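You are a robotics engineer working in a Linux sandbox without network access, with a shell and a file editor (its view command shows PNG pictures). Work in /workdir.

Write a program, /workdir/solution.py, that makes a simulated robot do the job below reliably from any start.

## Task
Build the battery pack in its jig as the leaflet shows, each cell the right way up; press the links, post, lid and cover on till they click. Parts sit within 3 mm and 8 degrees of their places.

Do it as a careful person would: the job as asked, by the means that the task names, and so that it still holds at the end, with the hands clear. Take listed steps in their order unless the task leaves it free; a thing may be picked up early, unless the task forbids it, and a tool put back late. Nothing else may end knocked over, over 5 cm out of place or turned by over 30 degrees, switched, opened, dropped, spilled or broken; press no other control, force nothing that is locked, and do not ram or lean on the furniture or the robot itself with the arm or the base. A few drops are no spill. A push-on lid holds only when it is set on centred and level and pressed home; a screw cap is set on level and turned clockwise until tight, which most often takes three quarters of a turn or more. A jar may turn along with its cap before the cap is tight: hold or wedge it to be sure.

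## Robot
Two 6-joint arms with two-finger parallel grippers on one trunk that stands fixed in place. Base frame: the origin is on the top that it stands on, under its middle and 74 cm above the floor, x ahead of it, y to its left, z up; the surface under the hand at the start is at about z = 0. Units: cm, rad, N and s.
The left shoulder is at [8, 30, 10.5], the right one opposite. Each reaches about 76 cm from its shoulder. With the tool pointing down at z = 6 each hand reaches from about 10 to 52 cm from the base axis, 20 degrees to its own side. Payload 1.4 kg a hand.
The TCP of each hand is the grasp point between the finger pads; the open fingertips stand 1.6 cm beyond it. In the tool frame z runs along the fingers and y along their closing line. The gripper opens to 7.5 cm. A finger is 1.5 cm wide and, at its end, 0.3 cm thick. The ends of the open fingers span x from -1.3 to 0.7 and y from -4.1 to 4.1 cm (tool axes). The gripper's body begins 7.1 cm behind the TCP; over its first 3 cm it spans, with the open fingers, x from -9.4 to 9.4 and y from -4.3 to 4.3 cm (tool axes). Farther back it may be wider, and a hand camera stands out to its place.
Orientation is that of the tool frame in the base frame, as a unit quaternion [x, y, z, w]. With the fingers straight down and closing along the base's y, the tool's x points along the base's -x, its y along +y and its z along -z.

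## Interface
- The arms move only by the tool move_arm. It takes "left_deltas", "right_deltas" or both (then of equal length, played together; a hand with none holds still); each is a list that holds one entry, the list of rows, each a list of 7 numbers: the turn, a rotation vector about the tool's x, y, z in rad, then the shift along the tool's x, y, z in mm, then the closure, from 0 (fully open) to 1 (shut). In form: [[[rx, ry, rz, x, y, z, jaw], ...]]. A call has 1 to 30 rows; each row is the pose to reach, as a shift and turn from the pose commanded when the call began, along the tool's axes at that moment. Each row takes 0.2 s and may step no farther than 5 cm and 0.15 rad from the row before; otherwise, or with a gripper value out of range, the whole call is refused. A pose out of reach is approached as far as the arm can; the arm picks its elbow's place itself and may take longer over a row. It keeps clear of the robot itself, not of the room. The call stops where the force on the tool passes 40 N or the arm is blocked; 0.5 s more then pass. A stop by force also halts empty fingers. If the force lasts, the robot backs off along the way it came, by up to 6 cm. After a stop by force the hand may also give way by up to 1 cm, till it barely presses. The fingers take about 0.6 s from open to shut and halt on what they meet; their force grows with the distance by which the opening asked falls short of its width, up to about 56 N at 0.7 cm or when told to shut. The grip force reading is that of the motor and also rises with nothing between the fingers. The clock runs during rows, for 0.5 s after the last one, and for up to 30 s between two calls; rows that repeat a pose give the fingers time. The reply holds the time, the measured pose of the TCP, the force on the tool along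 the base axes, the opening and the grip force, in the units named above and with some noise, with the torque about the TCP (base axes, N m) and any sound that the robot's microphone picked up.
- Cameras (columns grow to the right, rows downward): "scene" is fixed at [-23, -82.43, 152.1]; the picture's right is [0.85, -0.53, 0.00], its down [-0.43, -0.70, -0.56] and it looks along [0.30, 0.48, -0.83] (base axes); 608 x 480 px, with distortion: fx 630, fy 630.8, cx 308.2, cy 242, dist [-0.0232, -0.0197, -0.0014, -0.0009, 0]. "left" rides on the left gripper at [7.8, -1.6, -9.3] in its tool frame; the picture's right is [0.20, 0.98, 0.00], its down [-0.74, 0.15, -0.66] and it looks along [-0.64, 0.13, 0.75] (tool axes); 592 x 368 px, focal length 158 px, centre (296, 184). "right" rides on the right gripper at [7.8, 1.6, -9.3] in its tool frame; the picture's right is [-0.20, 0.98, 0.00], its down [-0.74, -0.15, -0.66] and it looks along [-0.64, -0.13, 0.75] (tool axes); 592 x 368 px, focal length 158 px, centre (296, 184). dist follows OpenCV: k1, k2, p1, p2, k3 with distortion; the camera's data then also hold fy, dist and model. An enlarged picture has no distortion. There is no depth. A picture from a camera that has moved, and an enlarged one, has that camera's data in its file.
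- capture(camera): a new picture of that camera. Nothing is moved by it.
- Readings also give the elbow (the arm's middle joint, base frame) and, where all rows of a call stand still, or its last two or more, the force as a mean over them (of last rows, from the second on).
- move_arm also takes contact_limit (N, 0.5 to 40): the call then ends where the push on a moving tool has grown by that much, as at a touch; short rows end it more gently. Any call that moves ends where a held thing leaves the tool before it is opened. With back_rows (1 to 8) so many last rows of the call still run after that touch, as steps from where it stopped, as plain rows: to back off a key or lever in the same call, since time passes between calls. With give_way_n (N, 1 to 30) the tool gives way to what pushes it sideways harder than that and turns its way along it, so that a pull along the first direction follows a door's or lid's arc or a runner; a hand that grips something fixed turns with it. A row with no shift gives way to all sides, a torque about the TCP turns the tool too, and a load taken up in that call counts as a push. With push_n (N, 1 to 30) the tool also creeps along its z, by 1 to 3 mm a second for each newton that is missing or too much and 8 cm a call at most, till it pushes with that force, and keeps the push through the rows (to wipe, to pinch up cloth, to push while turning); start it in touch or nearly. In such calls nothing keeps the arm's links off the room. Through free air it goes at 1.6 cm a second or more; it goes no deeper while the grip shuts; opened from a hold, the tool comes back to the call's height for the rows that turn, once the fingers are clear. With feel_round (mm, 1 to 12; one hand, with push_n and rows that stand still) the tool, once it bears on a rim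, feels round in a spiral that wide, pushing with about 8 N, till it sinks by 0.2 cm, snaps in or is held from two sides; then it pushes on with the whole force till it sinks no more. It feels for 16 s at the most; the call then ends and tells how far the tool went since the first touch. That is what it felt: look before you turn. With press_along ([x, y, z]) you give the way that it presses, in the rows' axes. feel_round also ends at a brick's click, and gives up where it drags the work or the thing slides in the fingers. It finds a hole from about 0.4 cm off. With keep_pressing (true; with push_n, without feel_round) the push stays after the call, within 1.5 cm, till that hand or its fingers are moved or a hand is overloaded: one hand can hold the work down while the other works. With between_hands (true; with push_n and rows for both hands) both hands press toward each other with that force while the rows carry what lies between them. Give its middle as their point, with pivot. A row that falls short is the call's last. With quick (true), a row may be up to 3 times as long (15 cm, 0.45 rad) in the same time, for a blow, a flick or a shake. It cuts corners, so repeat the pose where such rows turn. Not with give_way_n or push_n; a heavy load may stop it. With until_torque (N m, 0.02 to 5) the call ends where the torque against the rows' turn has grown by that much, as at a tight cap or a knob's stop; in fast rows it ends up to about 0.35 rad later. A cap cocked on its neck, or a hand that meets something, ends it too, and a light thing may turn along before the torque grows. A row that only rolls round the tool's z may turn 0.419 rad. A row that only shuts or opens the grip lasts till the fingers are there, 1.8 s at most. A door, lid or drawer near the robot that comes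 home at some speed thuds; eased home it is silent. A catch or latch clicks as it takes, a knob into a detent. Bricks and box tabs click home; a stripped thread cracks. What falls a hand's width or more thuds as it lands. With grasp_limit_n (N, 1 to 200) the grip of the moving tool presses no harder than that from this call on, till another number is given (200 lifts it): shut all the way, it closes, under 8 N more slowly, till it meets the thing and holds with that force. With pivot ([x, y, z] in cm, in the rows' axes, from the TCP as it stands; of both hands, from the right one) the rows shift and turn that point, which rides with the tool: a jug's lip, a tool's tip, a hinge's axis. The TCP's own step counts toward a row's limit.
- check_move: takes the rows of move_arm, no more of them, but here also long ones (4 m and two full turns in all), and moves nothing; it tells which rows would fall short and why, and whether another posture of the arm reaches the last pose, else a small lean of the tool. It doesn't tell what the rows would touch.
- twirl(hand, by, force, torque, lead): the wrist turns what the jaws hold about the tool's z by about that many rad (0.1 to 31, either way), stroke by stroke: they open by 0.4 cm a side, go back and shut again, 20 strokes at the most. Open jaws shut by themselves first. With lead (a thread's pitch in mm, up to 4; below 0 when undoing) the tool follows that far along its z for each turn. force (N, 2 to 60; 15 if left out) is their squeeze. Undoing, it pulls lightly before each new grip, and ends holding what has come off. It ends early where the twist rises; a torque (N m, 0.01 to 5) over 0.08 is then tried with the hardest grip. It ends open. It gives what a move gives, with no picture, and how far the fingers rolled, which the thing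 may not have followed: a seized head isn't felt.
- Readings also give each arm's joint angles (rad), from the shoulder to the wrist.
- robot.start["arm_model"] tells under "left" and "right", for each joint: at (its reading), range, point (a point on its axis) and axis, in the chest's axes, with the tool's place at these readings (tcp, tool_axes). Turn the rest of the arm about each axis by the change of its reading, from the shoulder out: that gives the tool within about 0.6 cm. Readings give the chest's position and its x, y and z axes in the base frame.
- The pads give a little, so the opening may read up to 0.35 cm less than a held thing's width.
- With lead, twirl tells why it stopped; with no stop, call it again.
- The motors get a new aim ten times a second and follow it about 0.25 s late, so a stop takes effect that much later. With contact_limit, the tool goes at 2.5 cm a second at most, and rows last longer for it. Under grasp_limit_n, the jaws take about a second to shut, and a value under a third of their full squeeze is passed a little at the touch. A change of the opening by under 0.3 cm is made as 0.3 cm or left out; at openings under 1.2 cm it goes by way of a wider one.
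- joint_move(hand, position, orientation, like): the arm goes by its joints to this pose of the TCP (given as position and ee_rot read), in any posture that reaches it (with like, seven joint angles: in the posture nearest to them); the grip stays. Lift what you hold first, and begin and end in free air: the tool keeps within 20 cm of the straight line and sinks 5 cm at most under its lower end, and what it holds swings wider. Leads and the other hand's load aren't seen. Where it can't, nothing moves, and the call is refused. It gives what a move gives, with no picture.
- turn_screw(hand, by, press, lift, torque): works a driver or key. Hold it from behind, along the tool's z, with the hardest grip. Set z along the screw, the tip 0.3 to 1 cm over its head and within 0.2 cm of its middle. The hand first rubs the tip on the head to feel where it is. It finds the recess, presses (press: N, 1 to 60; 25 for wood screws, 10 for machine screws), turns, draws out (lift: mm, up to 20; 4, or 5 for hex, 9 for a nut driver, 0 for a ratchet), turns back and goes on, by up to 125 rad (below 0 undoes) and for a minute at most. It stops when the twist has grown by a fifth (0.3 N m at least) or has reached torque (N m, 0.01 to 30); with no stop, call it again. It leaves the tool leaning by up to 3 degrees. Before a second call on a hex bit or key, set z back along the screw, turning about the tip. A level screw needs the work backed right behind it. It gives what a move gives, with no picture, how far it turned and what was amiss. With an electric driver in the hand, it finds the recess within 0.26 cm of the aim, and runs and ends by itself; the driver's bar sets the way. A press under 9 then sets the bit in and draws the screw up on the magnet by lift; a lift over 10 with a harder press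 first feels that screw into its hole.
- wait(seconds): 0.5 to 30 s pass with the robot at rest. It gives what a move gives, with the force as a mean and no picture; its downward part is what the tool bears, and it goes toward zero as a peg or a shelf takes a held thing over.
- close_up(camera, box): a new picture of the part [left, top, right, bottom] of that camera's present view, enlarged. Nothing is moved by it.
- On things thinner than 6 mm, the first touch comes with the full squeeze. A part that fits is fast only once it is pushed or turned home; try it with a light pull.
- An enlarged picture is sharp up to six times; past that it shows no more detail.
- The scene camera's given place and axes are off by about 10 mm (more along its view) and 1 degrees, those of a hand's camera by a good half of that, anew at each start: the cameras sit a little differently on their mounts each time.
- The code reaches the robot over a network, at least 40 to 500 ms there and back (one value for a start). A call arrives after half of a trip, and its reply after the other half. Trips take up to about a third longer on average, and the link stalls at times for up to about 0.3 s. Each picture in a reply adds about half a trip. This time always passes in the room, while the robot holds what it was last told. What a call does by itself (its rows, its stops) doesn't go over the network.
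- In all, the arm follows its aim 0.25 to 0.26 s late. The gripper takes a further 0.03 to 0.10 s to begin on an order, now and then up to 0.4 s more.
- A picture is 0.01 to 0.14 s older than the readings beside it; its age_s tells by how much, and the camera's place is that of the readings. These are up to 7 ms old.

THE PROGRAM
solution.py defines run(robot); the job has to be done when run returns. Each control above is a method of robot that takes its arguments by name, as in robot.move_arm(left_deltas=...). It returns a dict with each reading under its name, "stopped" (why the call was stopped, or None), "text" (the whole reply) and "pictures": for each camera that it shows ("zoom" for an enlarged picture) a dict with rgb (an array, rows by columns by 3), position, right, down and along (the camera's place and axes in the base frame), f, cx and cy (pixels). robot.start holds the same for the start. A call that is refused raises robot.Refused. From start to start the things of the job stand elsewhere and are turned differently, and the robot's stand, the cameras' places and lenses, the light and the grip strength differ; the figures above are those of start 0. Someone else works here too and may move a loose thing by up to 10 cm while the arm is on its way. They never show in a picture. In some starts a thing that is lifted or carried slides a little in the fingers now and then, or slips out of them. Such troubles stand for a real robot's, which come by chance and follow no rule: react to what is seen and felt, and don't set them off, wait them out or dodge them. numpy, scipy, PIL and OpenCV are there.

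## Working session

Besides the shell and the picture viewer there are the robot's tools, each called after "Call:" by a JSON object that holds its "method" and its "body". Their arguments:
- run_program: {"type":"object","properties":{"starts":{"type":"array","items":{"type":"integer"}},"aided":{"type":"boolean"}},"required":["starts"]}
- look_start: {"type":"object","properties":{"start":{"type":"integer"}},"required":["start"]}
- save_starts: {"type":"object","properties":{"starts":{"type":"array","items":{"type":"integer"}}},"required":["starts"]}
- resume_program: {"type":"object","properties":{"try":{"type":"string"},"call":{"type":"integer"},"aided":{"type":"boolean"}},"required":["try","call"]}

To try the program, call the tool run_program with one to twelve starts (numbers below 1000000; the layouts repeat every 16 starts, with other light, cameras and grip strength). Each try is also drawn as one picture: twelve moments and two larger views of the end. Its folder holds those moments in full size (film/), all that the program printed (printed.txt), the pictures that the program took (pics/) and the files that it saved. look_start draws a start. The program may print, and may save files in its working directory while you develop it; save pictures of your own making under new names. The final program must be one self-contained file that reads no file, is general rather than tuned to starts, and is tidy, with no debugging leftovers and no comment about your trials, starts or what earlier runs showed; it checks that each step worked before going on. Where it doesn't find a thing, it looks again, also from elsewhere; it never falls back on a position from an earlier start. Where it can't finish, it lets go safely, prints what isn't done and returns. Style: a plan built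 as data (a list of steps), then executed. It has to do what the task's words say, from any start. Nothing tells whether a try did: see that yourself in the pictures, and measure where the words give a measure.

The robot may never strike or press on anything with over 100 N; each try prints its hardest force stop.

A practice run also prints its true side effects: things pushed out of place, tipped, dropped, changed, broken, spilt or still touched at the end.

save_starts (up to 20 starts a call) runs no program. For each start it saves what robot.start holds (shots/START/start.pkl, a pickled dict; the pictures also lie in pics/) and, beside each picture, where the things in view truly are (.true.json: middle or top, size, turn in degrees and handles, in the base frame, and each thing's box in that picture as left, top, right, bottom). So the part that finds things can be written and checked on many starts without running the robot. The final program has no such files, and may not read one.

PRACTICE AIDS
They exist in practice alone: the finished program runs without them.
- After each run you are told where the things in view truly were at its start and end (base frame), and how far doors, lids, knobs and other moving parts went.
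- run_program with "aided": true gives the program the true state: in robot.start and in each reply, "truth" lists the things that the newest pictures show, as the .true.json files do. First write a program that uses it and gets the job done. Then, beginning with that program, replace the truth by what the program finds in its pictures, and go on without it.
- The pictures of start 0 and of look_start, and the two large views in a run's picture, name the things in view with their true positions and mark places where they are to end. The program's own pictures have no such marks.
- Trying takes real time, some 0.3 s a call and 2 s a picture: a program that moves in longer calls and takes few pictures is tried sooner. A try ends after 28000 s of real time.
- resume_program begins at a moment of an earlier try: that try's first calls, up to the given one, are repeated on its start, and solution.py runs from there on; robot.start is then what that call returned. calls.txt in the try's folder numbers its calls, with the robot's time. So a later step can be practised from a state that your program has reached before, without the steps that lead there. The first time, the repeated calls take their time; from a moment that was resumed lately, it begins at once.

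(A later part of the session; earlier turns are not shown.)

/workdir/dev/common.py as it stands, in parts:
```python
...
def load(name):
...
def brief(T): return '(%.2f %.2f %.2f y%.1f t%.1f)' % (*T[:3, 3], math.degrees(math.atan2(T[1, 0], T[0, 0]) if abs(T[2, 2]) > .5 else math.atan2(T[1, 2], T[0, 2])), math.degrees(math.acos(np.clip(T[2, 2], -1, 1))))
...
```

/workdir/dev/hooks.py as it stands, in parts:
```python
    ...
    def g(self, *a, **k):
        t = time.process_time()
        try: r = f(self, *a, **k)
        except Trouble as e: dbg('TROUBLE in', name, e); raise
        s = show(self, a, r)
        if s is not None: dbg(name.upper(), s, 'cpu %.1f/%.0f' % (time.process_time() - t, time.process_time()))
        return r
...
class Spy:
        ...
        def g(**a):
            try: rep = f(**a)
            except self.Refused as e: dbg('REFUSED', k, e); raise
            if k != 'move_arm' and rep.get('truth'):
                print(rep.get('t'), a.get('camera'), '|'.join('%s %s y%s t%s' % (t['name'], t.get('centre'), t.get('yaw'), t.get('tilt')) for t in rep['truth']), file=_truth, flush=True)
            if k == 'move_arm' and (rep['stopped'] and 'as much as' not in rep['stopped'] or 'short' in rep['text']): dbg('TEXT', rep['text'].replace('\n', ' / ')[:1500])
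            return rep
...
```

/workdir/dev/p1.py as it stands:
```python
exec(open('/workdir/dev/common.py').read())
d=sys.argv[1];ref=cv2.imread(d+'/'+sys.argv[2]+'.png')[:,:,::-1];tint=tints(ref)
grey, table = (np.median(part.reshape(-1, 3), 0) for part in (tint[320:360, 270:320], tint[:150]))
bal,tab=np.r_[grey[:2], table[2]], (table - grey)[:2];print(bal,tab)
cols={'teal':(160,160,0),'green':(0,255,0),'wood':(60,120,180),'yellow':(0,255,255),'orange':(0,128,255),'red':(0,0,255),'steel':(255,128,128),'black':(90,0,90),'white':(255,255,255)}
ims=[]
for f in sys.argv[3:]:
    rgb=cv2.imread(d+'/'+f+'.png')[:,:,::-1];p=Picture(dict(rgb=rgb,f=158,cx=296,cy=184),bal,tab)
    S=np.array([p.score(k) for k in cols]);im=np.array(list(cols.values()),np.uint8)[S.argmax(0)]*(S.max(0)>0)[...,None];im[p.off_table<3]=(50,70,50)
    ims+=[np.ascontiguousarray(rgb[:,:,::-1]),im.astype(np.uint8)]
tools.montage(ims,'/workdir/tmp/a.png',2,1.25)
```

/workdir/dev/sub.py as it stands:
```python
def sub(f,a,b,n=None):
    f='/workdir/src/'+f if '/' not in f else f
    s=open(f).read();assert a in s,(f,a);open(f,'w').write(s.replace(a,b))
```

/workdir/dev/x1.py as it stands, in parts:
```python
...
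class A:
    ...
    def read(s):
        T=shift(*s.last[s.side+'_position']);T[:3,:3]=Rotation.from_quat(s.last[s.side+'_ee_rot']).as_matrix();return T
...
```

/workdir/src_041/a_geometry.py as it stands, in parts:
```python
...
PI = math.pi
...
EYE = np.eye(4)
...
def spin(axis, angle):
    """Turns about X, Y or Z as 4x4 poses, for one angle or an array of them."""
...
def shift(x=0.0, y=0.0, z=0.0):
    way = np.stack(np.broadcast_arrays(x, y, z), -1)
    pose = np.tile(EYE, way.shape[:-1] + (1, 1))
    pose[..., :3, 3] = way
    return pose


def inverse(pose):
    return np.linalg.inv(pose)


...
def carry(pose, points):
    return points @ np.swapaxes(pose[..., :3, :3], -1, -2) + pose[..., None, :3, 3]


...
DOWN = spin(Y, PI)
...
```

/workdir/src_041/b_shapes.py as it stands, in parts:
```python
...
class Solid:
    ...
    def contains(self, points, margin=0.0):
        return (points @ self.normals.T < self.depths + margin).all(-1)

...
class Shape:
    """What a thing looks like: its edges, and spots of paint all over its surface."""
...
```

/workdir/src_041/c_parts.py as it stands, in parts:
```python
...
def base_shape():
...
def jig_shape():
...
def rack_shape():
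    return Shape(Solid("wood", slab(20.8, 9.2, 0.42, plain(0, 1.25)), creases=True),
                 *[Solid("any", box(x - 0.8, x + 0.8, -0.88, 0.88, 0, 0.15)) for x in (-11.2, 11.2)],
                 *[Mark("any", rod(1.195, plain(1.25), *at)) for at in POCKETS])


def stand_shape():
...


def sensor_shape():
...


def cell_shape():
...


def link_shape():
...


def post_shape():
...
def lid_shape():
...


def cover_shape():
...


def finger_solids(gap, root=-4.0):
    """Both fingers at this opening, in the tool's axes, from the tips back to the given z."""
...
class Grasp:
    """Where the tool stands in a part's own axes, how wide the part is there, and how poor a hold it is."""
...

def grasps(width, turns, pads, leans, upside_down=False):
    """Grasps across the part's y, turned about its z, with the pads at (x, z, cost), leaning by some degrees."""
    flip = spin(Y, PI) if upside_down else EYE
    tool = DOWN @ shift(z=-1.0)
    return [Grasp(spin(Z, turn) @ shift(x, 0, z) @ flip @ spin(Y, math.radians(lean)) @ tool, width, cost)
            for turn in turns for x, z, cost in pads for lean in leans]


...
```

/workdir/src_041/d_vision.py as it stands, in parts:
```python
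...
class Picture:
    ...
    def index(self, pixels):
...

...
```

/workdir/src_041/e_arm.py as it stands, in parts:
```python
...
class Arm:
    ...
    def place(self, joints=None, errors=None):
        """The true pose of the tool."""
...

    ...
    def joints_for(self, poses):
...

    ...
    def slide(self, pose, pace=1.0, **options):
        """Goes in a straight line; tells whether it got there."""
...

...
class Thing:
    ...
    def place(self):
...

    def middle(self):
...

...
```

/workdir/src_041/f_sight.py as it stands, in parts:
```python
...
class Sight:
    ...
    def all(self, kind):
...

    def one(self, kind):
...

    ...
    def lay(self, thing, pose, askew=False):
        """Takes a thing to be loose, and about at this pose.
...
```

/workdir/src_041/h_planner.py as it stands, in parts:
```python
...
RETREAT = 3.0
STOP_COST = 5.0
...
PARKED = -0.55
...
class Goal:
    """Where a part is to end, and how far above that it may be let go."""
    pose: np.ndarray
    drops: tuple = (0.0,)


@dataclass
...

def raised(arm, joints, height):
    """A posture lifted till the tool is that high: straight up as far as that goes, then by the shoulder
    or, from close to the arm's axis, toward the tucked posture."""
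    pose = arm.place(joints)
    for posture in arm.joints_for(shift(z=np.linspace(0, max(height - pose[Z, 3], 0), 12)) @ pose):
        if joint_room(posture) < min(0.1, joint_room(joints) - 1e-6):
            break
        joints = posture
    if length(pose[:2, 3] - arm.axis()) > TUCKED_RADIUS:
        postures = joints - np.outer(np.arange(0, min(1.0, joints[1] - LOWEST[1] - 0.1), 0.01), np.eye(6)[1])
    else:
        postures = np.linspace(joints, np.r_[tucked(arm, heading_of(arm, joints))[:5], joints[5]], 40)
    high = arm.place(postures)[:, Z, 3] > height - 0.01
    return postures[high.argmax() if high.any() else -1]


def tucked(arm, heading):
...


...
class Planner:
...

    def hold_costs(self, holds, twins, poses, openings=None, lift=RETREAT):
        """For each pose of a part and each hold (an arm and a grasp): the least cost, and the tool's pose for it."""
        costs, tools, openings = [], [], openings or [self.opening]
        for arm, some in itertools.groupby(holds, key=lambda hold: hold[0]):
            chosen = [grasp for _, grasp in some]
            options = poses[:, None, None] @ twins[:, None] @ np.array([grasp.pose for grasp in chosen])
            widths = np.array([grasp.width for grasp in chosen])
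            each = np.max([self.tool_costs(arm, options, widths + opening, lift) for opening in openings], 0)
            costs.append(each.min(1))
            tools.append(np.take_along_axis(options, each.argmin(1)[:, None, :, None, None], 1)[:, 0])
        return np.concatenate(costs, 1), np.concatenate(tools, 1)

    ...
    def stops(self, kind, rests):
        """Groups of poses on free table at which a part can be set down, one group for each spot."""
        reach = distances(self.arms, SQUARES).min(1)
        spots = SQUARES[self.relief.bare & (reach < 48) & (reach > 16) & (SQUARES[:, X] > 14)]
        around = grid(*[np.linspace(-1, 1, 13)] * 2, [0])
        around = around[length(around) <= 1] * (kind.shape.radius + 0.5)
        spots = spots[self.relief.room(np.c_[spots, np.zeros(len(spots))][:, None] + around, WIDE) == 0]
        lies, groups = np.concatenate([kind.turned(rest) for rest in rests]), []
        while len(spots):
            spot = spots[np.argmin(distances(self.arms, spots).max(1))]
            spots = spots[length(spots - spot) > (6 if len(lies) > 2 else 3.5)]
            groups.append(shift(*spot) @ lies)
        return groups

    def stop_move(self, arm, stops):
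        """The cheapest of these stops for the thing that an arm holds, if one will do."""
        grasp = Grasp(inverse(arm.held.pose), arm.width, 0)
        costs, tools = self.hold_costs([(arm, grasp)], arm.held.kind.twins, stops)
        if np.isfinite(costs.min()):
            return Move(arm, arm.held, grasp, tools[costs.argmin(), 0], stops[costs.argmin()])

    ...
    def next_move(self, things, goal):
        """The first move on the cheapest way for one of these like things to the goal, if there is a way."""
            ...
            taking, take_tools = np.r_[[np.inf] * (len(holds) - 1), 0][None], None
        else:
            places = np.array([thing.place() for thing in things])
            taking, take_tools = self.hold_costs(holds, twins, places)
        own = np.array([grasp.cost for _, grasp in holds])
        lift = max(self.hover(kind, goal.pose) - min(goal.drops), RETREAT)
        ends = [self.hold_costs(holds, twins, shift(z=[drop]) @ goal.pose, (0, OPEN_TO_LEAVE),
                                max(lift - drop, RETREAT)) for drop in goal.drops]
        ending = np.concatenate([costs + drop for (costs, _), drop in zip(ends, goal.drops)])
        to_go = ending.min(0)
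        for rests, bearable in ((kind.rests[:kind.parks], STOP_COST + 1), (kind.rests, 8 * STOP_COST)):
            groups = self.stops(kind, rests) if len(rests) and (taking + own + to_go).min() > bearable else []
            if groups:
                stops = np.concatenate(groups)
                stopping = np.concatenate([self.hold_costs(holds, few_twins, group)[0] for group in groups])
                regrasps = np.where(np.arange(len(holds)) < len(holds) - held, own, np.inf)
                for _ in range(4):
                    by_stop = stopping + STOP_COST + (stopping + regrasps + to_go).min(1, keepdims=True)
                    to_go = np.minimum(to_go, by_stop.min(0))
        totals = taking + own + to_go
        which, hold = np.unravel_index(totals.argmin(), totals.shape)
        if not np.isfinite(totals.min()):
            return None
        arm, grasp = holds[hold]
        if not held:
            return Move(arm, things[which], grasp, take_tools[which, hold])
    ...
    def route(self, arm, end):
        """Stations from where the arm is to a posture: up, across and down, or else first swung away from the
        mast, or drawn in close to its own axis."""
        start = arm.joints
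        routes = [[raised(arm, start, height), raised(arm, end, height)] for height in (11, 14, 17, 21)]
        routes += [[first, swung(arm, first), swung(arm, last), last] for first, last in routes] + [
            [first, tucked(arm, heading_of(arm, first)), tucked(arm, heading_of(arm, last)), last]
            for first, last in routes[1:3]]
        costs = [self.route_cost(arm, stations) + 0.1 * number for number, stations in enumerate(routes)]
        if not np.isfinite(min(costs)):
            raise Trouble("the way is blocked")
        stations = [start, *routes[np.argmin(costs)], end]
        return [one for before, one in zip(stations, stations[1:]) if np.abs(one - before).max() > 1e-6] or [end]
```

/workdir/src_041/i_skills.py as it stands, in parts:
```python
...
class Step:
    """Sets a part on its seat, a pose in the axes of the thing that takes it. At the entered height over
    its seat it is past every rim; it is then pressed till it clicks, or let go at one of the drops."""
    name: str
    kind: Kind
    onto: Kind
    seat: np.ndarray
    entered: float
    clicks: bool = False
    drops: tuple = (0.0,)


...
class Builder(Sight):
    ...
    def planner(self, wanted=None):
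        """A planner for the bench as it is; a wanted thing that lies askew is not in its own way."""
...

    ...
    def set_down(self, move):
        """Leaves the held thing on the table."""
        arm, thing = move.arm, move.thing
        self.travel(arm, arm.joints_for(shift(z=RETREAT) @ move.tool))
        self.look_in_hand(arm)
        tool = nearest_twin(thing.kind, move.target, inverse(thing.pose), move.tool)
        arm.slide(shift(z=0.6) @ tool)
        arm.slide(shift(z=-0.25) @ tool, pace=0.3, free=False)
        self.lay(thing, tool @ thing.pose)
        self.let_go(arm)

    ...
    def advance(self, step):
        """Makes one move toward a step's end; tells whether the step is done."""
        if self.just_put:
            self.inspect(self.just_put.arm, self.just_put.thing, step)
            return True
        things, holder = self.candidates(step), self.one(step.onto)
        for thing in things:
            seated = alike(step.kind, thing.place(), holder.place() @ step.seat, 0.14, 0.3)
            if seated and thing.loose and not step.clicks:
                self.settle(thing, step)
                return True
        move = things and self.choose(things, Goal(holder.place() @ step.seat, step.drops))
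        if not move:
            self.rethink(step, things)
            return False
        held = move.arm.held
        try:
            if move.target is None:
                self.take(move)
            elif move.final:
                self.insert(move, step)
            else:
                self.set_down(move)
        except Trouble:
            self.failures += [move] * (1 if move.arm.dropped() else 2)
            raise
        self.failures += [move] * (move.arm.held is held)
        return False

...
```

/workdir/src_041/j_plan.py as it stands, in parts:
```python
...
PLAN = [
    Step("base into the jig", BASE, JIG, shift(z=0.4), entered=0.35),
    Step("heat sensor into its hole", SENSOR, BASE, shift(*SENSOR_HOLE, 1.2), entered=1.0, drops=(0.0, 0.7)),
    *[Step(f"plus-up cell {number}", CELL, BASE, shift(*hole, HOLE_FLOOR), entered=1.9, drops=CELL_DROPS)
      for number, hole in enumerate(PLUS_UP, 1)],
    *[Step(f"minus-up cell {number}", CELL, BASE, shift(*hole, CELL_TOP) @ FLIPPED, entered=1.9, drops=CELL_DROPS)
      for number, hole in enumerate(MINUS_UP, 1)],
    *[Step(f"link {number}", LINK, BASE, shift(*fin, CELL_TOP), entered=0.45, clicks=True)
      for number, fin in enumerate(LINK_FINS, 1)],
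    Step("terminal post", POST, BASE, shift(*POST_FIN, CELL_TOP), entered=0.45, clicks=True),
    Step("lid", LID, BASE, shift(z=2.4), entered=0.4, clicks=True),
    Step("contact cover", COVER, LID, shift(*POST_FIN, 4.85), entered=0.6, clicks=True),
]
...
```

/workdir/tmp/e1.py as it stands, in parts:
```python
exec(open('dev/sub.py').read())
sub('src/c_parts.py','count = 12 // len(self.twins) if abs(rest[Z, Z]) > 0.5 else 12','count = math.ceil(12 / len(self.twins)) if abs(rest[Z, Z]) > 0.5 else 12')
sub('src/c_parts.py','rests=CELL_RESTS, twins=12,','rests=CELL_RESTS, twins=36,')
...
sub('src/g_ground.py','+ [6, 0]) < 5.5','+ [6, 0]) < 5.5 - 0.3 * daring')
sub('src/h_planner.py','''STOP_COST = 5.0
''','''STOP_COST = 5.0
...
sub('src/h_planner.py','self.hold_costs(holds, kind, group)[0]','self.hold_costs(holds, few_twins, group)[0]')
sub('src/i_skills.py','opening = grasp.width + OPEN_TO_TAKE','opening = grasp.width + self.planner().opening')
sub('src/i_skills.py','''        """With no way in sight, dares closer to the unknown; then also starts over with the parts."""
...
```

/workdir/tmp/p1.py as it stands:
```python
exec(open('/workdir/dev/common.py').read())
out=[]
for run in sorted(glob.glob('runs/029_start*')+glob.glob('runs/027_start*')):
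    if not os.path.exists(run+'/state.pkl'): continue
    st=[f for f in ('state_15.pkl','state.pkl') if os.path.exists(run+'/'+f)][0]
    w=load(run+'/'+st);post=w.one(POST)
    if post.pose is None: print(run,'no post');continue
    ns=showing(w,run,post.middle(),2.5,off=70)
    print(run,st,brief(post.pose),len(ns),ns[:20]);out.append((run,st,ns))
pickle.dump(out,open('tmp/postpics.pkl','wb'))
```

```bash
cd /workdir && wc -c dev/rs.py dev/after.py dev/x*.py dev/fr*.py dev/p1.py; head -c 1500 dev/rs.py; echo ----; head -c 1200 dev/after.py
```

```text
1404 dev/rs.py
 771 dev/after.py
2066 dev/x1.py
1000 dev/x2.py
 274 dev/x3.py
 708 dev/x4.py
 778 dev/fr1.py
1363 dev/fr2.py
 869 dev/p1.py
9233 total
"""rs.py RUN INDEX : builds solution.py that resumes after PLAN[INDEX] (-1: after the survey) and prints the call to resume from"""
import sys,re,os,base64,zlib
run,idx=sys.argv[1],int(sys.argv[2])
data=open(run+('/state_%02d.pkl'%idx if idx>=0 else '/state.pkl'),'rb').read()
names=['base into','heat sensor']+['plus-up cell %d'%i for i in range(1,6)]+['minus-up cell %d'%i for i in range(1,6)]+['link %d'%i for i in range(1,5)]+['terminal','lid','contact']
t=None
for l in open(run+'/out.txt'):
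    m=re.match(r'  P . t([\d.]+)',l)
    if m: t=float(m.group(1))
    if l.startswith('ACCOMPLISH '+names[idx] if idx>=0 else 'BEGIN'): break
calls=[l.split() for l in open(run+'/calls.txt') if 'move_arm' in l]
c=min(calls,key=lambda c:abs(float(c[1])-t))
open('/workdir/tmp/resume.py','w').write('''
import base64, zlib
def _begin(w):
    st = pickle.loads(zlib.decompress(base64.b64decode(%r)))
    for a, d in zip(w.arms, st['arms']): d.pop('robot'); a.__dict__.update(d)
    w.belief.spread = st['spread']; w.ground.heights = st['heights']
    for t, (p, h) in zip(w.things, st['things']):
        t.pose = p; t.holder = None if h is None else (w.arms if h[0] == 'arm' else w.things)[h[1]]
    dbg('BEGIN')
Builder.begin = _begin
PLAN[:] = PLAN[%d:]
'''%(base64.b64encode(zlib.compress(data)),idx+1))
os.system('/workdir/dev/mk.sh dev/hooks.py tmp/resume.py '+' '.join(sys.argv[3:]));print('call',c,t)
----
"""after.py RUN PATTERN [k] : numbers of the first pictures taken after the k-th line matching PATTERN"""
import sys,re,glob,os
def after(run,pat,k=0):
    t=0;n=0
    for l in open(run+'/out.txt'):
        m=re.match(r'  P (.) t([\d.]+)',l)
        if m: t=float(m.group(2))
        if re.search(pat,l):
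            if n==k: break
            n+=1
    calls=[l.split() for l in open(run+'/calls.txt')]
    i=min((j for j,c in enumerate(calls) if 'move_arm' in c),key=lambda j:abs(float(calls[j][1])-t))
    m=sum('move_arm' not in c for c in calls[:i+1])
    return sorted(glob.glob(run+'/pics/*.png'),key=lambda f:int(os.path.basename(f).split('_')[0]))[m+3:]
if __name__=='__main__': print(' '.join(after(sys.argv[1],sys.argv[2],int(sys.argv[3]))[:int(sys.argv[4])]))
```

```bash
cd /workdir && cat > solution.py <<'EOF'
import numpy as np
def run(robot):
    print([l for l in robot.start["text"].split("\n") if not l.startswith(("right", "chest"))])
    r = robot.wait(seconds=0.5)
    print([l for l in r["text"].split("\n") if l.startswith(("left_pos", "left_ft"))])
    r = robot.capture(camera="left")
    print([(t["name"], t.get("centre"), t.get("size")) for t in r["truth"] if t.get("centre") and t["centre"][1] > 36])
EOF
```

```text
(no output)
```

Call:
{"method": "resume_program", "body": {"try": "042_start1654", "call": 429, "aided": true}}

```text
start 1654: the program ran to its end; ended at 716 s after 2 calls; force stops 0; side effects: none; picture: runs/045_start1654/film.png
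truly, at the start (base frame, cm): pack base middle [37.8, 4.7, 2.7], turned -74.0 degrees; green cell middle [26.4, 26.6, 2.5], turned -81.0 degrees; green cell middle [22.3, 17.9, 2.2], turned -56.0 degrees; green cell middle [27.1, 22.4, 2.5], turned -81.0 degrees; green cell middle [27.7, 18.3, 2.5], turned -81.0 degrees; green cell middle [30.5, 35.7, 2.5], turned -81.0 degrees; green cell middle [31.8, 27.4, 2.5], turned -81.0 degrees; green cell middle [31.1, 31.6, 2.5], turned -81.0 degrees; green cell middle [32.4, 23.3, 2.5], turned -81.0 degrees; green cell middle [33.1, 19.1, 2.5], turned -81.0 degrees; heat sensor middle [45.2, -10.9, 2.4], turned -81.0 degrees; cell link middle [9.8, -15.3, 0.5], turned -139.0 degrees; cell link middle [32.7, -40.2, 0.5], turned -126.0 degrees; cell link middle [22.0, -12.5, 0.5], turned 117.0 degrees; cell link middle [18.6, -1.7, 0.5], turned 132.0 degrees; terminal post middle [35.4, -24.5, 1.0], turned -31.0 degrees
truly, at the end (base frame, cm): pack base middle [28.1, 2.0, 3.1], turned -81.0 degrees; green cell middle [12.3, 40.9, 1.1], turned 124.0 degrees; green cell middle [26.4, 4.1, 2.9], turned 111.0 degrees; green cell middle [29.9, -0.9, 2.9], turned -175.0 degrees; green cell middle [27.2, -1.3, 2.9], turned 102.0 degrees; green cell middle [26.9, 1.4, 2.9], turned -150.0 degrees; green cell middle [28.6, 7.1, 2.9], turned -152.0 degrees; green cell middle [26.0, 6.7, 2.9], turned -91.0 degrees; green cell middle [27.7, -3.9, 2.9], turned 88.0 degrees; green cell middle [29.0, 4.4, 2.9], turned -134.0 degrees; green cell middle [29.4, 1.8, 2.9], turned 110.0 degrees; cell link middle [9.8, -15.3, 0.5], turned -139.0 degrees; cell link middle [32.7, -40.2, 0.5], turned -126.0 degrees; cell link middle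 [18.6, -1.7, 0.5], turned 132.0 degrees; terminal post middle [35.4, -24.5, 1.0], turned -31.0 degrees; pack lid middle [51.5, -28.4, 1.8], turned -141.0 degrees
['t: 714.9', 'left_position: [14.76, 44.41, 6.99]', 'left_ee_rot: [-0.315, 0.927, -0.01, -0.206]', 'left_ft_force: [-0.2, 0.4, 1.2]', 'left_torque: [-0.03, 0.06, 0.01]', 'left_finger_gap: 3.38', 'left_grip_force: 0.2', 'left_joint angles: [-0.82, 0.147, 0.0, 2.04, 1.335, 1.744, -0.131]', 'left_elbow: [10.01, 34.29, 36.59]', "left joints allow a turn about the tool's z of: [1.92, -2.269]", "stopped in row 4 (left hand): the force on the tool changed by as much as was asked; the commanded pose now lies on the row's line, as far along as the tool got"]
['left_position: [14.76, 44.41, 6.99]', 'left_ft_force: [0.5, -0.1, 0.7]']
[('green cell', [12.3, 40.9, 1.1], [2.2, 2.2, 4.3])]
```

Call:
{"method": "resume_program", "body": {"try": "042_start1654", "call": 573, "aided": true}}

```text
start 1654: the program ran to its end; ended at 1179 s after 2 calls; force stops 1, the hardest at 40 N; side effects: aw case is still touched; picture: runs/046_start1654/film.png
truly, at the start (base frame, cm): pack base middle [37.8, 4.7, 2.7], turned -74.0 degrees; green cell middle [26.4, 26.6, 2.5], turned -81.0 degrees; green cell middle [22.3, 17.9, 2.2], turned -56.0 degrees; green cell middle [27.1, 22.4, 2.5], turned -81.0 degrees; green cell middle [27.7, 18.3, 2.5], turned -81.0 degrees; green cell middle [30.5, 35.7, 2.5], turned -81.0 degrees; green cell middle [31.8, 27.4, 2.5], turned -81.0 degrees; green cell middle [31.1, 31.6, 2.5], turned -81.0 degrees; green cell middle [32.4, 23.3, 2.5], turned -81.0 degrees; green cell middle [33.1, 19.1, 2.5], turned -81.0 degrees; heat sensor middle [45.2, -10.9,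 2.4], turned -81.0 degrees; cell link middle [9.8, -15.3, 0.5], turned -139.0 degrees; cell link middle [32.7, -40.2, 0.5], turned -126.0 degrees; cell link middle [22.0, -12.5, 0.5], turned 117.0 degrees; cell link middle [18.6, -1.7, 0.5], turned 132.0 degrees; terminal post middle [35.4, -24.5, 1.0], turned -31.0 degrees
truly, at the end (base frame, cm): pack base middle [28.1, 2.0, 3.1], turned -81.0 degrees; green cell middle [12.3, 40.9, 1.1], turned 124.0 degrees; green cell middle [26.4, 4.1, 2.9], turned 111.0 degrees; green cell middle [29.9, -0.9, 2.9], turned -175.0 degrees; green cell middle [27.2, -1.3, 2.9], turned 102.0 degrees; green cell middle [26.9, 1.4, 2.9], turned -150.0 degrees; green cell middle [28.6, 7.1, 2.9], turned -152.0 degrees; green cell middle [26.0, 6.7, 2.9], turned -91.0 degrees; green cell middle [27.7, -3.9, 2.9], turned 88.0 degrees; green cell middle [29.0, 4.4, 2.9], turned -134.0 degrees; green cell middle [29.4, 1.8, 2.9], turned 110.0 degrees; cell link middle [9.8, -15.3, 0.5], turned -139.0 degrees; cell link middle [32.7, -40.2, 0.5], turned -126.0 degrees; cell link middle [18.6, -1.7, 0.5], turned 132.0 degrees; terminal post middle [35.4, -24.5, 1.0], turned -31.0 degrees; pack lid middle [51.5, -28.4, 1.8], turned -141.0 degrees
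['t: 1177.4', 'left_position: [15.41, 42.97, 7.63]', 'left_ee_rot: [-0.308, 0.925, -0.066, -0.212]', 'left_ft_force: [-0.1, 0.0, 1.3]', 'left_torque: [0.08, -0.06, -0.05]', 'left_finger_gap: 3.08', 'left_grip_force: 0.2', 'left_joint angles: [-0.817, 0.171, 0.0, 2.009, 1.401, 1.653, -0.155]', 'left_elbow: [10.41, 34.69, 36.49]', "left joints allow a turn about the tool's z of: [1.92, -2.269]", 'stops so far: 1, the hardest at 40 N', 'stopped in row 2 (left hand): the force on the tool passed its limit at 40 N (the readings are from after the stop); the commanded pose is now the measured one']
['left_position: [15.41, 42.97, 7.63]', 'left_ft_force: [0.6, -0.4, 0.7]']
[('green cell', [12.3, 40.9, 1.1], [2.2, 2.2, 4.3])]
```

```bash
cd /workdir && cp solution_042.py solution.py && cat > tmp/u3.py <<'EOF'
import glob,re,collections
st=collections.defaultdict(list)
for f in sorted(glob.glob('runs/03[456]*/out.txt')+glob.glob('runs/04[14]*/out.txt')):
    last=None;stops=0
    for l in open(f):
        m=re.match(r'NEXT_MOVE (\w+) (\w+) .* tilt (\d+) (.*) drop .* final (\w+)',l)
        if m and m.group(5)=='True': last=(m.group(2),int(m.group(3)))
        if m and m.group(5)=='False' and m.group(4): stops+=1
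        if l.startswith('ACCOMPLISH'):
            if last and last[0] in('link','post','lid','cover'): st[last[0]].append((10*round(last[1]/10),stops))
            last=None;stops=0
for k,v in st.items(): print(k,sorted(collections.Counter(v).items()))
EOF
python3 tmp/u3.py; grep -h "post" runs/036_start1*/out.txt runs/041*/out.txt | grep NEXT | cut -c1-140 | head -12
```

```text
link [((0, 0), 119), ((0, 1), 6), ((10, 0), 40), ((20, 0), 22), ((30, 0), 9), ((40, 0), 4)]
post [((0, 1), 5), ((0, 2), 2), ((10, 1), 1), ((10, 2), 1), ((50, 0), 1), ((60, 0), 17), ((60, 1), 22), ((60, 2), 1)]
lid [((10, 0), 34), ((10, 1), 2), ((20, 0), 14)]
cover [((0, 0), 3), ((10, 0), 22), ((20, 0), 21), ((30, 0), 2), ((40, 0), 2)]
NEXT_MOVE right post (11.17 -14.47 1.01 y39.0 t89.9) w2.6 tool [ 13.82 -12.33   2.26] tilt 0  drop 0.00 final False cpu 7.5/98
NEXT_MOVE right post (11.23 -14.43 3.89 y39.3 t88.6) w2.6 tool [37.02 -0.38  2.43] tilt 1 (35.35 2.49 1.01 y-60.0 t90.0) drop 0.00 final Fal
NEXT_MOVE right post (35.35 2.49 1.01 y-60.0 t90.0) w2.6 tool [37.3  -0.88  2.13] tilt 30  drop 0.00 final False cpu 0.0/111
NEXT_MOVE right post (35.08 2.58 4.08 y-60.2 t91.3) w2.6 tool [27.41 -4.16  8.98] tilt 61 (27.21 -3.11 4.93 y-78.5 t0.1) drop 0.00 final Tru
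NEXT_MOVE right post (50.89 -27.69 1.00 y112.1 t89.9) w2.6 tool [ 49.42 -24.08   2.13] tilt 30  drop 0.00 final False cpu 0.0/99
NEXT_MOVE right post (50.94 -27.83 3.95 y112.6 t88.8) w2.6 tool [26.36  2.7   8.76] tilt 59 (26.15 3.61 5.00 y-76.7 t0.3) drop 0.00 final Tr
NEXT_MOVE right post (14.23 -18.63 1.00 y-115.4 t90.1) w4.4 tool [ 14.16 -18.78   2.19] tilt 20  drop 0.00 final False cpu 12.7/114
NEXT_MOVE right post (14.41 -18.81 4.09 y-116.9 t91.9) w4.4 tool [19.39 -9.62  1.94] tilt 21 (19.35 -9.51 1.01 y-60.0 t90.0) drop 0.00 final
NEXT_MOVE right post (19.35 -9.51 1.01 y-60.0 t90.0) w2.6 tool [ 21.3  -12.88   2.13] tilt 30  drop 0.00 final False cpu 0.0/132
NEXT_MOVE right post (19.15 -9.42 4.25 y-60.5 t89.8) w2.6 tool [26.9   5.25  8.94] tilt 60 (26.75 6.20 4.99 y-79.6 t0.1) drop 0.00 final Tru
NEXT_MOVE right post (21.29 -27.98 1.01 y85.1 t89.9) w2.6 tool [ 21.59 -24.6    2.26] tilt 0  drop 0.00 final False cpu 7.3/115
NEXT_MOVE right post (21.24 -27.99 4.01 y85.4 t88.5) w2.6 tool [ 15.05 -19.45   2.2 ] tilt 1 (13.35 -16.51 1.01 y-60.0 t90.0) drop 0.00 fina
```

```bash
cd /workdir && cp -r src src_042 && cat > tmp/e2.py <<'EOF'
exec(open('dev/sub.py').read())
s=open('src/c_parts.py').read()
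a=s.index('def grasps(width'); 
s=s[:a]+'''def grasps(width, frames, pads, leans, short=0.0):
    """Grasps across the y of some frames in a part, with the pads at (x, z, cost) or that much short of it,
    leaning by some degrees."""
    tool = DOWN @ shift(z=-1.0 - short)
    return [Grasp(frame @ shift(x, 0, z) @ spin(Y, math.radians(lean)) @ tool, width, cost)
            for frame in frames for x, z, cost in pads for lean in leans]


def fan(degrees, step, about=0):
    return about + np.arange(-degrees, degrees + 1, step)


def righting_grasps(size_x, size_y, size_z):
    """Grasps that take a long box from its back or side onto its end, and from there onto its bottom."""
    flanks = [shift(z=size_z / 2) @ spin(X, turn) @ frame for turn in (PI / 2, -PI / 2) for frame in BOTH]
    return [grasp for end in (1, -1) for grasp in (
        grasps(size_z, flanks, [(end * (size_x / 2 - 0.6), size_y / 2 - 0.9, 2)], end * fan(15, 15, 45))
        + grasps(size_y, BOTH, [(end * (size_x / 2 - 1.7), size_z - 1.2, 2)], end * fan(10, 10, 40))
        + grasps(size_y, BOTH, [(end * (size_x / 2 - 1.7), 1.2, 2)], end * fan(10, 10, 140)))]


@dataclass(eq=False)
class Kind:
    """A sort of thing: the paints that give it away, the ways it rests on a table, the turns about its z that
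    leave it the same, and the grasps that hold it. The first few rests (parks) will do for setting it down.
    Its falls are the rests that it only gets into by mishap; let go tilted by up to its give, it comes to rest."""
    name: str
    shape: Shape
    clues: tuple = ()
    count: int = 1
    rests: tuple = (EYE,)
    twins: int = 1
    grasps: tuple = ()
    parks: int = 1
    falls: tuple = ()
    give: float = 0.0

    def __post_init__(self):
        self.paint, self.round = self.shape.solids[0].paint, self.twins > 2
        self.twins = spin(Z, np.arange(self.twins) * 2 * PI / self.twins)
        rests, usual = np.array([*self.rests, *self.falls]), len(self.rests)
        corners = carry(rests, self.shape.corners)
        middles = carry(rests, self.shape.middle[None])[:, 0]
        self.rests = shift(-middles[:, X], -middles[:, Y], -corners[..., Z].min(1)) @ rests
        self.usual_lies, self.lies = self.turned(self.rests[:usual]), self.turned(self.rests)
        fingers = {width: Shape(*finger_solids(width + 0.4)).spots for width in {grasp.width for grasp in self.grasps}}
        self.grasps = [grasp for grasp in self.grasps if not any(
            solid.contains(carry(grasp.pose, fingers[grasp.width]), 0.15).any() for solid in self.shape.solids)]

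    def turned(self, rests):
        """Rests at each heading that looks different, in steps of 30 degrees."""
        counts = [math.ceil(12 / len(self.twins)) if abs(rest[Z, Z]) > 0.5 else 12 for rest in rests]
        return np.concatenate([spin(Z, np.arange(count) * PI / 6) @ rest for count, rest in zip(counts, rests)])


BOTH, ACROSS = spin(Z, [0, PI]), spin(Z, [PI / 2, -PI / 2])
FLIPPED, ON_ENDS, ON_SIDES = spin(X, PI), spin(Y, [PI / 2, -PI / 2]), spin(X, [PI / 2, -PI / 2])
ROUND_THE_BACK = fan(130, 10, 180)
JIG = Kind("jig", jig_shape(), ("steel",))
RACK = Kind("rack", rack_shape(), ("wood",), twins=2)
STAND = Kind("sensor stand", stand_shape(), ("wood",), twins=2)
BASE = Kind("base", base_shape(), ("teal",), falls=(FLIPPED, *ON_SIDES, ON_ENDS[0]), grasps=(
    grasps(5.6, BOTH, [(x, z, abs(x) / 4 + z - 2) for x in fan(4, 2) for z in (2.0, 2.3)], fan(30, 10))
    + righting_grasps(13.9, 5.6, 3.0)))
LID = Kind("lid", lid_shape(), ("teal",), falls=(FLIPPED, *ON_SIDES, *ON_ENDS), grasps=(
    grasps(5.75, BOTH, [(x, 2.2, abs(x) / 3) for x in fan(4, 2)], fan(30, 10)) + righting_grasps(14.1, 5.75, 3.6)))
COVER = Kind("cover", cover_shape(), ("yellow",), twins=2, falls=(FLIPPED, ON_SIDES[0], ON_ENDS[0]), give=0.35, grasps=[
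    grasp for width, frames in ((3.13, [EYE]), (2.53, ACROSS[:1])) for grasp in (
        grasps(width, frames, [(0, 1.3, 0)], fan(40, 10)) + grasps(width, frames, [(0, 1.15, 1.0)], ROUND_THE_BACK))])
LINK = Kind("link", link_shape(), ("orange", "wood"), 4, twins=2, falls=(FLIPPED, ON_SIDES[0]), give=0.35, grasps=(
    grasps(1.6, [EYE], [(0, 1.0, 0), (0, 1.12, 0.8)], fan(45, 5))
    + grasps(1.6, [EYE], [(0, 0, 1.0)], fan(30, 15, 180))
    + grasps(4.4, ACROSS[:1], [(0, 1.0, 1.0), (0, 1.12, 1.8)], fan(40, 10))
    + grasps(4.4, ACROSS[:1], [(0, 0.47, 2.0)], ROUND_THE_BACK, short=0.6)))
STEEP = np.array([40, 45, 50, 55, 60, 70, 80, 90, 100, 110, 120, 130])
POST = Kind("post", post_shape(), ("black",), rests=(EYE, *ON_ENDS), parks=3, grasps=(
    grasps(2.6, BOTH, [(0, 3.3, 0)], fan(30, 10)) + grasps(2.0, ACROSS, [(0, 3.3, 0)], fan(30, 10))
    + [grasp for side in (1, -1) for grasp in grasps(2.6, BOTH, [(0.25 * side, 3.4, 0.2)], side * STEEP)
       + grasps(4.4, BOTH, [(0.25 * side, 0.5, 1.0)], side * STEEP[4:])]))
LYING = np.array([-105, -90, -75, 75, 90, 105])
CELL = Kind("cell", cell_shape(), ("green", "red"), 10, rests=(EYE, FLIPPED, ON_ENDS[0]), twins=36, parks=2, grasps=(
    grasps(2.2, [EYE], [(0, 3.7, 0)], fan(60, 6)) + grasps(2.2, [EYE], [(0, 0.6, 0)], fan(60, 6, 180))
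    + grasps(2.2, [EYE], [(0.38, 3.7, 0.8)], fan(24, 6, 24)) + grasps(2.2, [EYE], [(-0.38, 0.6, 0.8)], fan(24, 6, 204))
    + grasps(2.2, [EYE], [(0, 2.15, 0), (0, 0.9, 0.5), (0, 3.4, 0.5)], LYING)))
SENSOR = Kind("sensor", sensor_shape(), ("white",), rests=(EYE, ON_ENDS[0]), twins=36, grasps=(
    grasps(0.8, [EYE], [(0, 3.5, 0)], fan(30, 6))
    + [grasp for side in (1, -1) for grasp in grasps(0.8, [EYE], [(0.45 * side, 3.5, 1.0)], side * STEEP[:5])]))
KINDS = (JIG, RACK, BASE, LID, STAND, COVER, LINK, POST, CELL, SENSOR)
'''
open('src/c_parts.py','w').write(s)
P='src/h_planner.py'
sub(P,'''def raised(arm''','''def eased(tool, give):
    """A steep tool pose turned back about its pads by up to that much, and lifted a little for it."""
    lean = np.arctan2(-tool[..., Z, X], -tool[..., Z, Z])
    turn = np.clip(np.abs(lean) - 0.45, 0, give)
    return shift(z=turn) @ tool @ shift(z=1) @ spin(Y, turn * np.sign(lean)) @ shift(z=-1) if give else tool


def raised(arm''')
sub(P,'openings=None, lift=RETREAT):','openings=None, lift=RETREAT, give=0.0):')
sub(P,'options = poses[:, None, None] @ twins[:, None] @ np.array([grasp.pose for grasp in chosen])','options = eased(poses[:, None, None] @ twins[:, None] @ np.array([grasp.pose for grasp in chosen]), give)')
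sub(P,'lies, groups = np.concatenate([kind.turned(rest) for rest in rests]), []','lies, groups = kind.turned(rests), []')
sub(P,'self.hold_costs([(arm, grasp)], arm.held.kind.twins, stops)','self.hold_costs([(arm, grasp)], arm.held.kind.twins, stops, give=arm.held.kind.give)')
sub(P,'''                stopping = np.concatenate([self.hold_costs(holds, few_twins, group)[0] for group in groups])
''','''                stopping = {give: np.concatenate([self.hold_costs(holds, few_twins, group, give=give)[0]
                                                  for group in groups]) for give in {0, kind.give}}
''')
sub(P,'by_stop = stopping + STOP_COST + (stopping + regrasps + to_go).min(1, keepdims=True)','by_stop = stopping[kind.give] + STOP_COST + (stopping[0] + regrasps + to_go).min(1, keepdims=True)')
S='src/i_skills.py'
sub(S,'''        arm.slide(shift(z=0.6) @ tool)
        arm.slide(shift(z=-0.25) @ tool, pace=0.3, free=False)
        self.lay(thing, tool @ thing.pose)
''','''        rest, tool = tool @ thing.pose, eased(tool, thing.kind.give)
        sunk = max(-carry(tool @ thing.pose, thing.shape.corners)[:, Z].min(), 0)
        arm.slide(shift(z=sunk + 0.6) @ tool)
        arm.slide(shift(z=sunk - 0.25) @ tool, pace=0.3, free=False)
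        self.lay(thing, rest)
''')
EOF
python3 tmp/e2.py && cat > tmp/u4.py <<'EOF'
exec(open('/workdir/dev/common.py').read())
old={}
for f in sorted(glob.glob('/workdir/src_042/[abc]_*.py')): exec(compile(open(f).read(),f,'exec'),old)
for k,o in zip(KINDS,old['KINDS']):
    miss=sum(not any(np.allclose(g.pose,h.pose) and g.cost==h.cost for h in k.grasps) for g in o.grasps)
    print(k.name,len(o.grasps),len(k.grasps),'missing',miss,len(k.lies),len(k.usual_lies))
EOF
python3 tmp/u4.py; grep -n "FLIPPED\|\.lies\|ON_SIDES" src/[d-j]*.py
```

```text
jig 0 0 missing 0 12 12
rack 0 0 missing 0 6 6
base 140 188 missing 0 60 12
lid 70 118 missing 0 72 12
sensor stand 0 0 missing 0 6 6
cover 18 72 missing 0 36 6
link 56 88 missing 0 24 6
post 102 102 missing 0 36 36
cell 78 78 missing 0 14 14
sensor 21 21 missing 0 13 13
src/f_sight.py:210:            starts, slack = shift(*spot[:2]) @ kind.lies, 0.5 + 0.1 * kind.shape.radius
src/f_sight.py:217:        tilted = (TILTS[:, None] @ kind.lies).reshape(-1, 4, 4)
src/j_plan.py:15:    *[Step(f"minus-up cell {number}", CELL, BASE, shift(*hole, CELL_TOP) @ FLIPPED, entered=1.9, drops=CELL_DROPS)
```

```bash
cd /workdir && cat > dev/chain.py <<'EOF'
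"""chain.py RUN STEP [seed] : plays the planner's moves for a part put into each of its fallen rests"""
exec(open('/workdir/dev/common.py').read())
def chain(w,thing,step,show=True):
    out=[];t0=time.process_time();w.daring=0
    for _ in range(14):
        goal=Goal(w.one(step.onto).place()@step.seat,step.drops)
        m=w.planner().next_move([thing],goal)
        if m is None:
            w.daring+=1;out.append('none')
            if w.daring>2: break
            continue
        a=m.arm;tilt=math.degrees(math.acos(min(1,-m.tool[2,2])))
        for o in w.arms:
            if o is not a: o.joints=tucked(o,PARKED)
        try:
            if m.target is None:
                a.gap=m.grasp.width+1.5;w.planner().route(a,raised(a,a.joints_for(m.tool),m.tool[Z,3]+7))
                a.held,a.width,a.gap=thing,m.grasp.width,m.grasp.width;thing.holder,thing.pose=a,inverse(m.grasp.pose)
                out.append('%s take w%.1f t%.0f'%(a.side[0],a.width,tilt))
            else:
                w.planner().route(a,a.joints_for(shift(z=RETREAT)@m.tool))
                a.held=None;thing.holder=None
                if m.final: out.append('FINAL t%.0f'%tilt);break
                thing.pose=m.target;out.append('put t%.0f up%s'%(tilt,np.round(m.target[2,:3]).astype(int).tolist()))
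        except Trouble as e: out.append(str(e));break
        a.joints=a.joints_for(shift(z=RETREAT)@m.tool)
    for a in w.arms: a.held=None;a.joints=tucked(a,PARKED)
    thing.holder=None
    return ', '.join(out)+' cpu %.0f'%(time.process_time()-t0)
if __name__=='__main__':
    run,idx=sys.argv[1],int(sys.argv[2]);rng=np.random.default_rng(int(sys.argv[3]) if len(sys.argv)>3 else 0)
    w=load(run+('/state_%02d.pkl'%(idx-1) if idx else '/state.pkl'));step=PLAN[idx];kind=step.kind
    thing=[t for t in w.all(kind) if t.loose][0];home=thing.middle()
    for rest in kind.rests[len(kind.rests)-len(kind.falls):]:
        for k in range(2):
            thing.pose=shift(*home[:2])@spin(Z,rng.uniform(0,2*PI))@rest
            print(kind.name,brief(thing.pose),np.round(rest[2,:3]).astype(int).tolist(),chain(w,thing,step),flush=True)
EOF
(python3 dev/chain.py runs/044_start1654 18 > tmp/o1.txt 2>&1; python3 dev/chain.py runs/044_start1654 15 >> tmp/o1.txt 2>&1 ) & (python3 dev/chain.py runs/044_start1654 17 > tmp/o2.txt 2>&1); wait; cat tmp/o1.txt tmp/o2.txt
```

```text
cover (36.18 -10.87 2.20 y-130.7 t180.0) [0, 0, -1] r take w2.5 t30, put t40 up[0, 1, 0], l take w2.5 t40, FINAL t50 cpu 58
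cover (36.18 -10.87 2.20 y97.1 t180.0) [0, 0, -1] r take w2.5 t40, put t30 up[0, 1, 0], l take w2.5 t40, FINAL t50 cpu 53
cover (35.90 -9.81 1.56 y-75.2 t90.0) [0, 1, 0] r take w2.5 t30, FINAL t60 cpu 1
cover (36.07 -9.78 1.56 y-84.1 t90.0) [0, 1, 0] r take w2.5 t30, FINAL t60 cpu 1
cover (35.75 -9.86 1.26 y-67.2 t90.0) [-1, 0, 0] r take w3.1 t40, FINAL t50 cpu 1
cover (35.24 -10.30 1.26 y-31.4 t90.0) [-1, 0, 0] r take w3.1 t30, FINAL t60 cpu 5
link (21.45 -11.70 0.94 y-130.7 t180.0) [0, 0, -1] r take w4.4 t30, put t40 up[0, 1, 0], r take w4.4 t30, put t40 up[0, 0, 1], r take w1.6 t5, FINAL t5 cpu 69
link (21.45 -11.70 0.94 y97.1 t180.0) [0, 0, -1] l take w4.4 t30, put t40 up[0, 1, 0], r take w4.4 t30, put t40 up[0, 0, 1], r take w1.6 t5, FINAL t5 cpu 66
link (21.33 -11.24 0.80 y-75.2 t90.0) [0, 1, 0] r take w4.4 t30, put t40 up[0, 0, 1], r take w1.6 t5, FINAL t5 cpu 15
link (21.40 -11.23 0.80 y-84.1 t90.0) [0, 1, 0] r take w4.4 t40, put t30 up[0, 0, 1], r take w1.6 t5, FINAL t5 cpu 15
lid (52.00 -25.66 3.60 y-130.7 t180.0) [0, 0, -1] r take w5.8 t40, put t50 up[1, 0, 0], l take w5.8 t60, the way is blocked cpu 37
lid (52.00 -25.66 3.60 y97.1 t180.0) [0, 0, -1] none, none, none cpu 41
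lid (51.54 -23.92 2.88 y-75.2 t90.0) [0, 1, 0] r take w3.6 t45, put t45 up[-1, 0, 0], l take w5.8 t60, FINAL t30 cpu 26
lid (51.81 -23.87 2.88 y-84.1 t90.0) [0, 1, 0] r take w3.6 t45, put t45 up[-1, 0, 0], l take w5.8 t60, FINAL t30 cpu 25
lid (50.34 -26.36 2.88 y22.8 t90.0) [0, -1, 0] r take w3.6 t30, put t60 up[-1, 0, 0], r take w5.8 t60, put t30 up[0, 0, 1], l take w5.8 t10, FINAL t10 cpu 34
lid (51.06 -27.20 2.88 y58.6 t90.0) [0, -1, 0] r take w3.6 t45, put t45 up[-1, 0, 0], r take w5.8 t60, put t30 up[0, 0, 1], l take w5.8 t10, FINAL t10 cpu 28
lid (53.41 -24.54 7.05 y-141.6 t90.0) [-1, 0, 0] r take w5.8 t60, put t30 up[0, 0, 1], r take w5.8 t10, FINAL t10 cpu 8
lid (52.23 -23.88 7.05 y-97.4 t90.0) [-1, 0, 0] r take w5.8 t60, put t30 up[0, 0, 1], l take w5.8 t10, FINAL t10 cpu 9
lid (50.26 -26.15 7.05 y15.7 t90.0) [1, 0, 0] r take w5.8 t40, put t40 up[1, 0, 0], l take w5.8 t60, put t30 up[0, 0, 1], l take w5.8 t10, FINAL t10 cpu 30
lid (53.65 -26.37 7.05 y156.6 t90.0) [1, 0, 0] r take w5.8 t50, FINAL t40 cpu 0
```

```bash
cd /workdir && cat > tmp/e3.py <<'EOF'
exec(open('dev/sub.py').read())
C='src/c_parts.py';P='src/h_planner.py';S='src/i_skills.py';J='src/j_plan.py'
sub(C,'end * fan(15, 15, 45))','end * fan(30, 15, 30))')
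sub(C,'end * fan(10, 10, 40))','end * fan(7, 7, 45))')
sub(C,'end * fan(10, 10, 140)))]','end * fan(24, 12, 156)))]')
sub(P,'''    """Where a part is to end, and how far above that it may be let go."""
    pose: np.ndarray
    drops: tuple = (0.0,)
''','''    """Where a part is to end, how far above that it may be let go, and how far the tool should lean at most."""
    pose: np.ndarray
    drops: tuple
    steepest: float
''')
sub(P,'''        ending = np.concatenate([costs + drop for (costs, _), drop in zip(ends, goal.drops)])
''','''        ending = np.concatenate([costs + drop + 3 * STOP_COST * (tools[..., Z, Z] > -math.cos(goal.steepest))
                                 for (costs, tools), drop in zip(ends, goal.drops)])
''')
sub(P,'for height in (11, 14, 17, 21)]','for height in (11, 14, 17, 21, 25)]')
sub(S,'''    its seat it is past every rim; it is then pressed till it clicks, or let go at one of the drops."""''','''    its seat it is past every rim; it is then pressed till it clicks, or let go at one of the drops.
    For that, the tool should lean no more than the steepest."""''')
sub(S,'''    drops: tuple = (0.0,)
''','''    drops: tuple = (0.0,)
    steepest: float = PI / 2
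''')
sub(S,'Goal(holder.place() @ step.seat, step.drops))','Goal(holder.place() @ step.seat, step.drops, step.steepest))')
sub(J,'entered=0.45, clicks=True)\n      for','entered=0.45, clicks=True, steepest=0.63)\n      for')
sub(J,'entered=0.4, clicks=True)','entered=0.4, clicks=True, steepest=0.63)')
sub(J,'entered=0.6, clicks=True)','entered=0.6, clicks=True, steepest=0.63)')
sub(J,'shift(z=0.4), entered=0.35)','shift(z=0.4), entered=0.35, steepest=0.63)')
sub('dev/chain.py','step.drops)','step.drops,step.steepest)')
EOF
python3 tmp/e3.py; (python3 dev/chain.py runs/044_start1654 18 > tmp/o1.txt 2>&1; python3 dev/chain.py runs/044_start1654 0 >> tmp/o1.txt 2>&1 ) & (python3 dev/chain.py runs/044_start1654 17 > tmp/o2.txt 2>&1); wait; cat tmp/o1.txt tmp/o2.txt
```

```text
cover (36.18 -10.87 2.20 y-130.7 t180.0) [0, 0, -1] r take w3.1 t40, put t30 up[-1, 0, 0], r take w3.1 t30, put t40 up[0, 0, 1], l take w3.1 t10, FINAL t10 cpu 48
cover (36.18 -10.87 2.20 y97.1 t180.0) [0, 0, -1] r take w3.1 t30, put t40 up[-1, 0, 0], r take w3.1 t30, put t40 up[0, 0, 1], l take w3.1 t10, FINAL t10 cpu 46
cover (35.90 -9.81 1.56 y-75.2 t90.0) [0, 1, 0] r take w2.5 t30, put t40 up[0, 0, 1], l take w3.1 t10, FINAL t10 cpu 9
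cover (36.07 -9.78 1.56 y-84.1 t90.0) [0, 1, 0] r take w2.5 t30, put t40 up[0, 0, 1], l take w3.1 t10, FINAL t10 cpu 9
cover (35.75 -9.86 1.26 y-67.2 t90.0) [-1, 0, 0] r take w3.1 t30, put t40 up[0, 0, 1], l take w3.1 t10, FINAL t10 cpu 8
cover (35.24 -10.30 1.26 y-31.4 t90.0) [-1, 0, 0] r take w3.1 t30, put t40 up[0, 0, 1], l take w3.1 t10, FINAL t10 cpu 9
base (36.11 6.35 5.40 y-130.7 t180.0) [0, 0, -1] r take w5.6 t12, put t12 up[0, 0, -1], r take w5.6 t48, put t42 up[-1, 0, 0], l take w5.6 t60, put t30 up[0, 0, 1], l take w5.6 t10, FINAL t10 cpu 52
base (36.30 7.01 5.40 y97.1 t180.0) [0, 0, -1] r take w5.6 t36, put t54 up[-1, 0, 0], r take w3.0 t30, put t30 up[-1, 0, 0], r take w5.6 t60, put t30 up[0, 0, 1], r take w5.6 t0, FINAL t0 cpu 59
base (36.01 9.42 2.80 y-75.2 t90.0) [0, 1, 0] r take w3.0 t45, put t45 up[-1, 0, 0], r take w5.6 t60, put t30 up[0, 0, 1], r take w5.6 t0, FINAL t0 cpu 29
base (36.44 9.44 2.80 y-84.1 t90.0) [0, 1, 0] r take w3.0 t45, put t45 up[-1, 0, 0], r take w5.6 t60, put t30 up[0, 0, 1], r take w5.6 t0, FINAL t0 cpu 27
base (33.93 5.22 2.80 y22.8 t90.0) [0, -1, 0] l take w3.0 t15, put t15 up[0, -1, 0], l take w3.0 t30, put t60 up[-1, 0, 0], l take w5.6 t60, FINAL t30 cpu 38
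base (35.22 4.07 2.80 y58.6 t90.0) [0, -1, 0] l take w3.0 t15, put t15 up[0, -1, 0], l take w3.0 t30, put t60 up[-1, 0, 0], l take w5.6 t60, FINAL t30 cpu 39
base (38.53 8.36 6.95 y-141.6 t90.0) [-1, 0, 0] l take w5.6 t60, FINAL t30 cpu 1
base (36.71 9.39 6.95 y-97.4 t90.0) [-1, 0, 0] r take w5.6 t60, put t30 up[0, 0, 1], r take w5.6 t0, FINAL t0 cpu 8
lid (52.00 -25.66 3.60 y-130.7 t180.0) [0, 0, -1] r take w5.8 t48, put t42 up[1, 0, 0], l take w5.8 t60, the way is blocked cpu 29
lid (52.00 -25.66 3.60 y97.1 t180.0) [0, 0, -1] r take w5.8 t0, put t0 up[0, 0, -1], l take w5.8 t36, put t54 up[1, 0, 0], r take w5.8 t60, FINAL t30 cpu 43
lid (51.54 -23.92 2.88 y-75.2 t90.0) [0, 1, 0] r take w3.6 t45, put t45 up[-1, 0, 0], l take w5.8 t60, FINAL t30 cpu 22
lid (51.81 -23.87 2.88 y-84.1 t90.0) [0, 1, 0] r take w3.6 t45, put t45 up[-1, 0, 0], l take w5.8 t60, FINAL t30 cpu 22
lid (50.34 -26.36 2.88 y22.8 t90.0) [0, -1, 0] r take w3.6 t30, put t60 up[-1, 0, 0], r take w5.8 t60, put t30 up[0, 0, 1], l take w5.8 t10, FINAL t10 cpu 30
lid (51.06 -27.20 2.88 y58.6 t90.0) [0, -1, 0] r take w3.6 t45, put t45 up[-1, 0, 0], r take w5.8 t60, put t30 up[0, 0, 1], l take w5.8 t10, FINAL t10 cpu 37
lid (53.41 -24.54 7.05 y-141.6 t90.0) [-1, 0, 0] r take w5.8 t60, put t30 up[0, 0, 1], r take w5.8 t10, FINAL t10 cpu 10
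lid (52.23 -23.88 7.05 y-97.4 t90.0) [-1, 0, 0] r take w5.8 t60, put t30 up[0, 0, 1], l take w5.8 t10, FINAL t10 cpu 10
lid (50.26 -26.15 7.05 y15.7 t90.0) [1, 0, 0] r take w5.8 t42, put t42 up[1, 0, 0], l take w5.8 t60, put t30 up[0, 0, 1], l take w5.8 t10, FINAL t10 cpu 40
lid (53.65 -26.37 7.05 y156.6 t90.0) [1, 0, 0] r take w5.8 t60, FINAL t30 cpu 4
```

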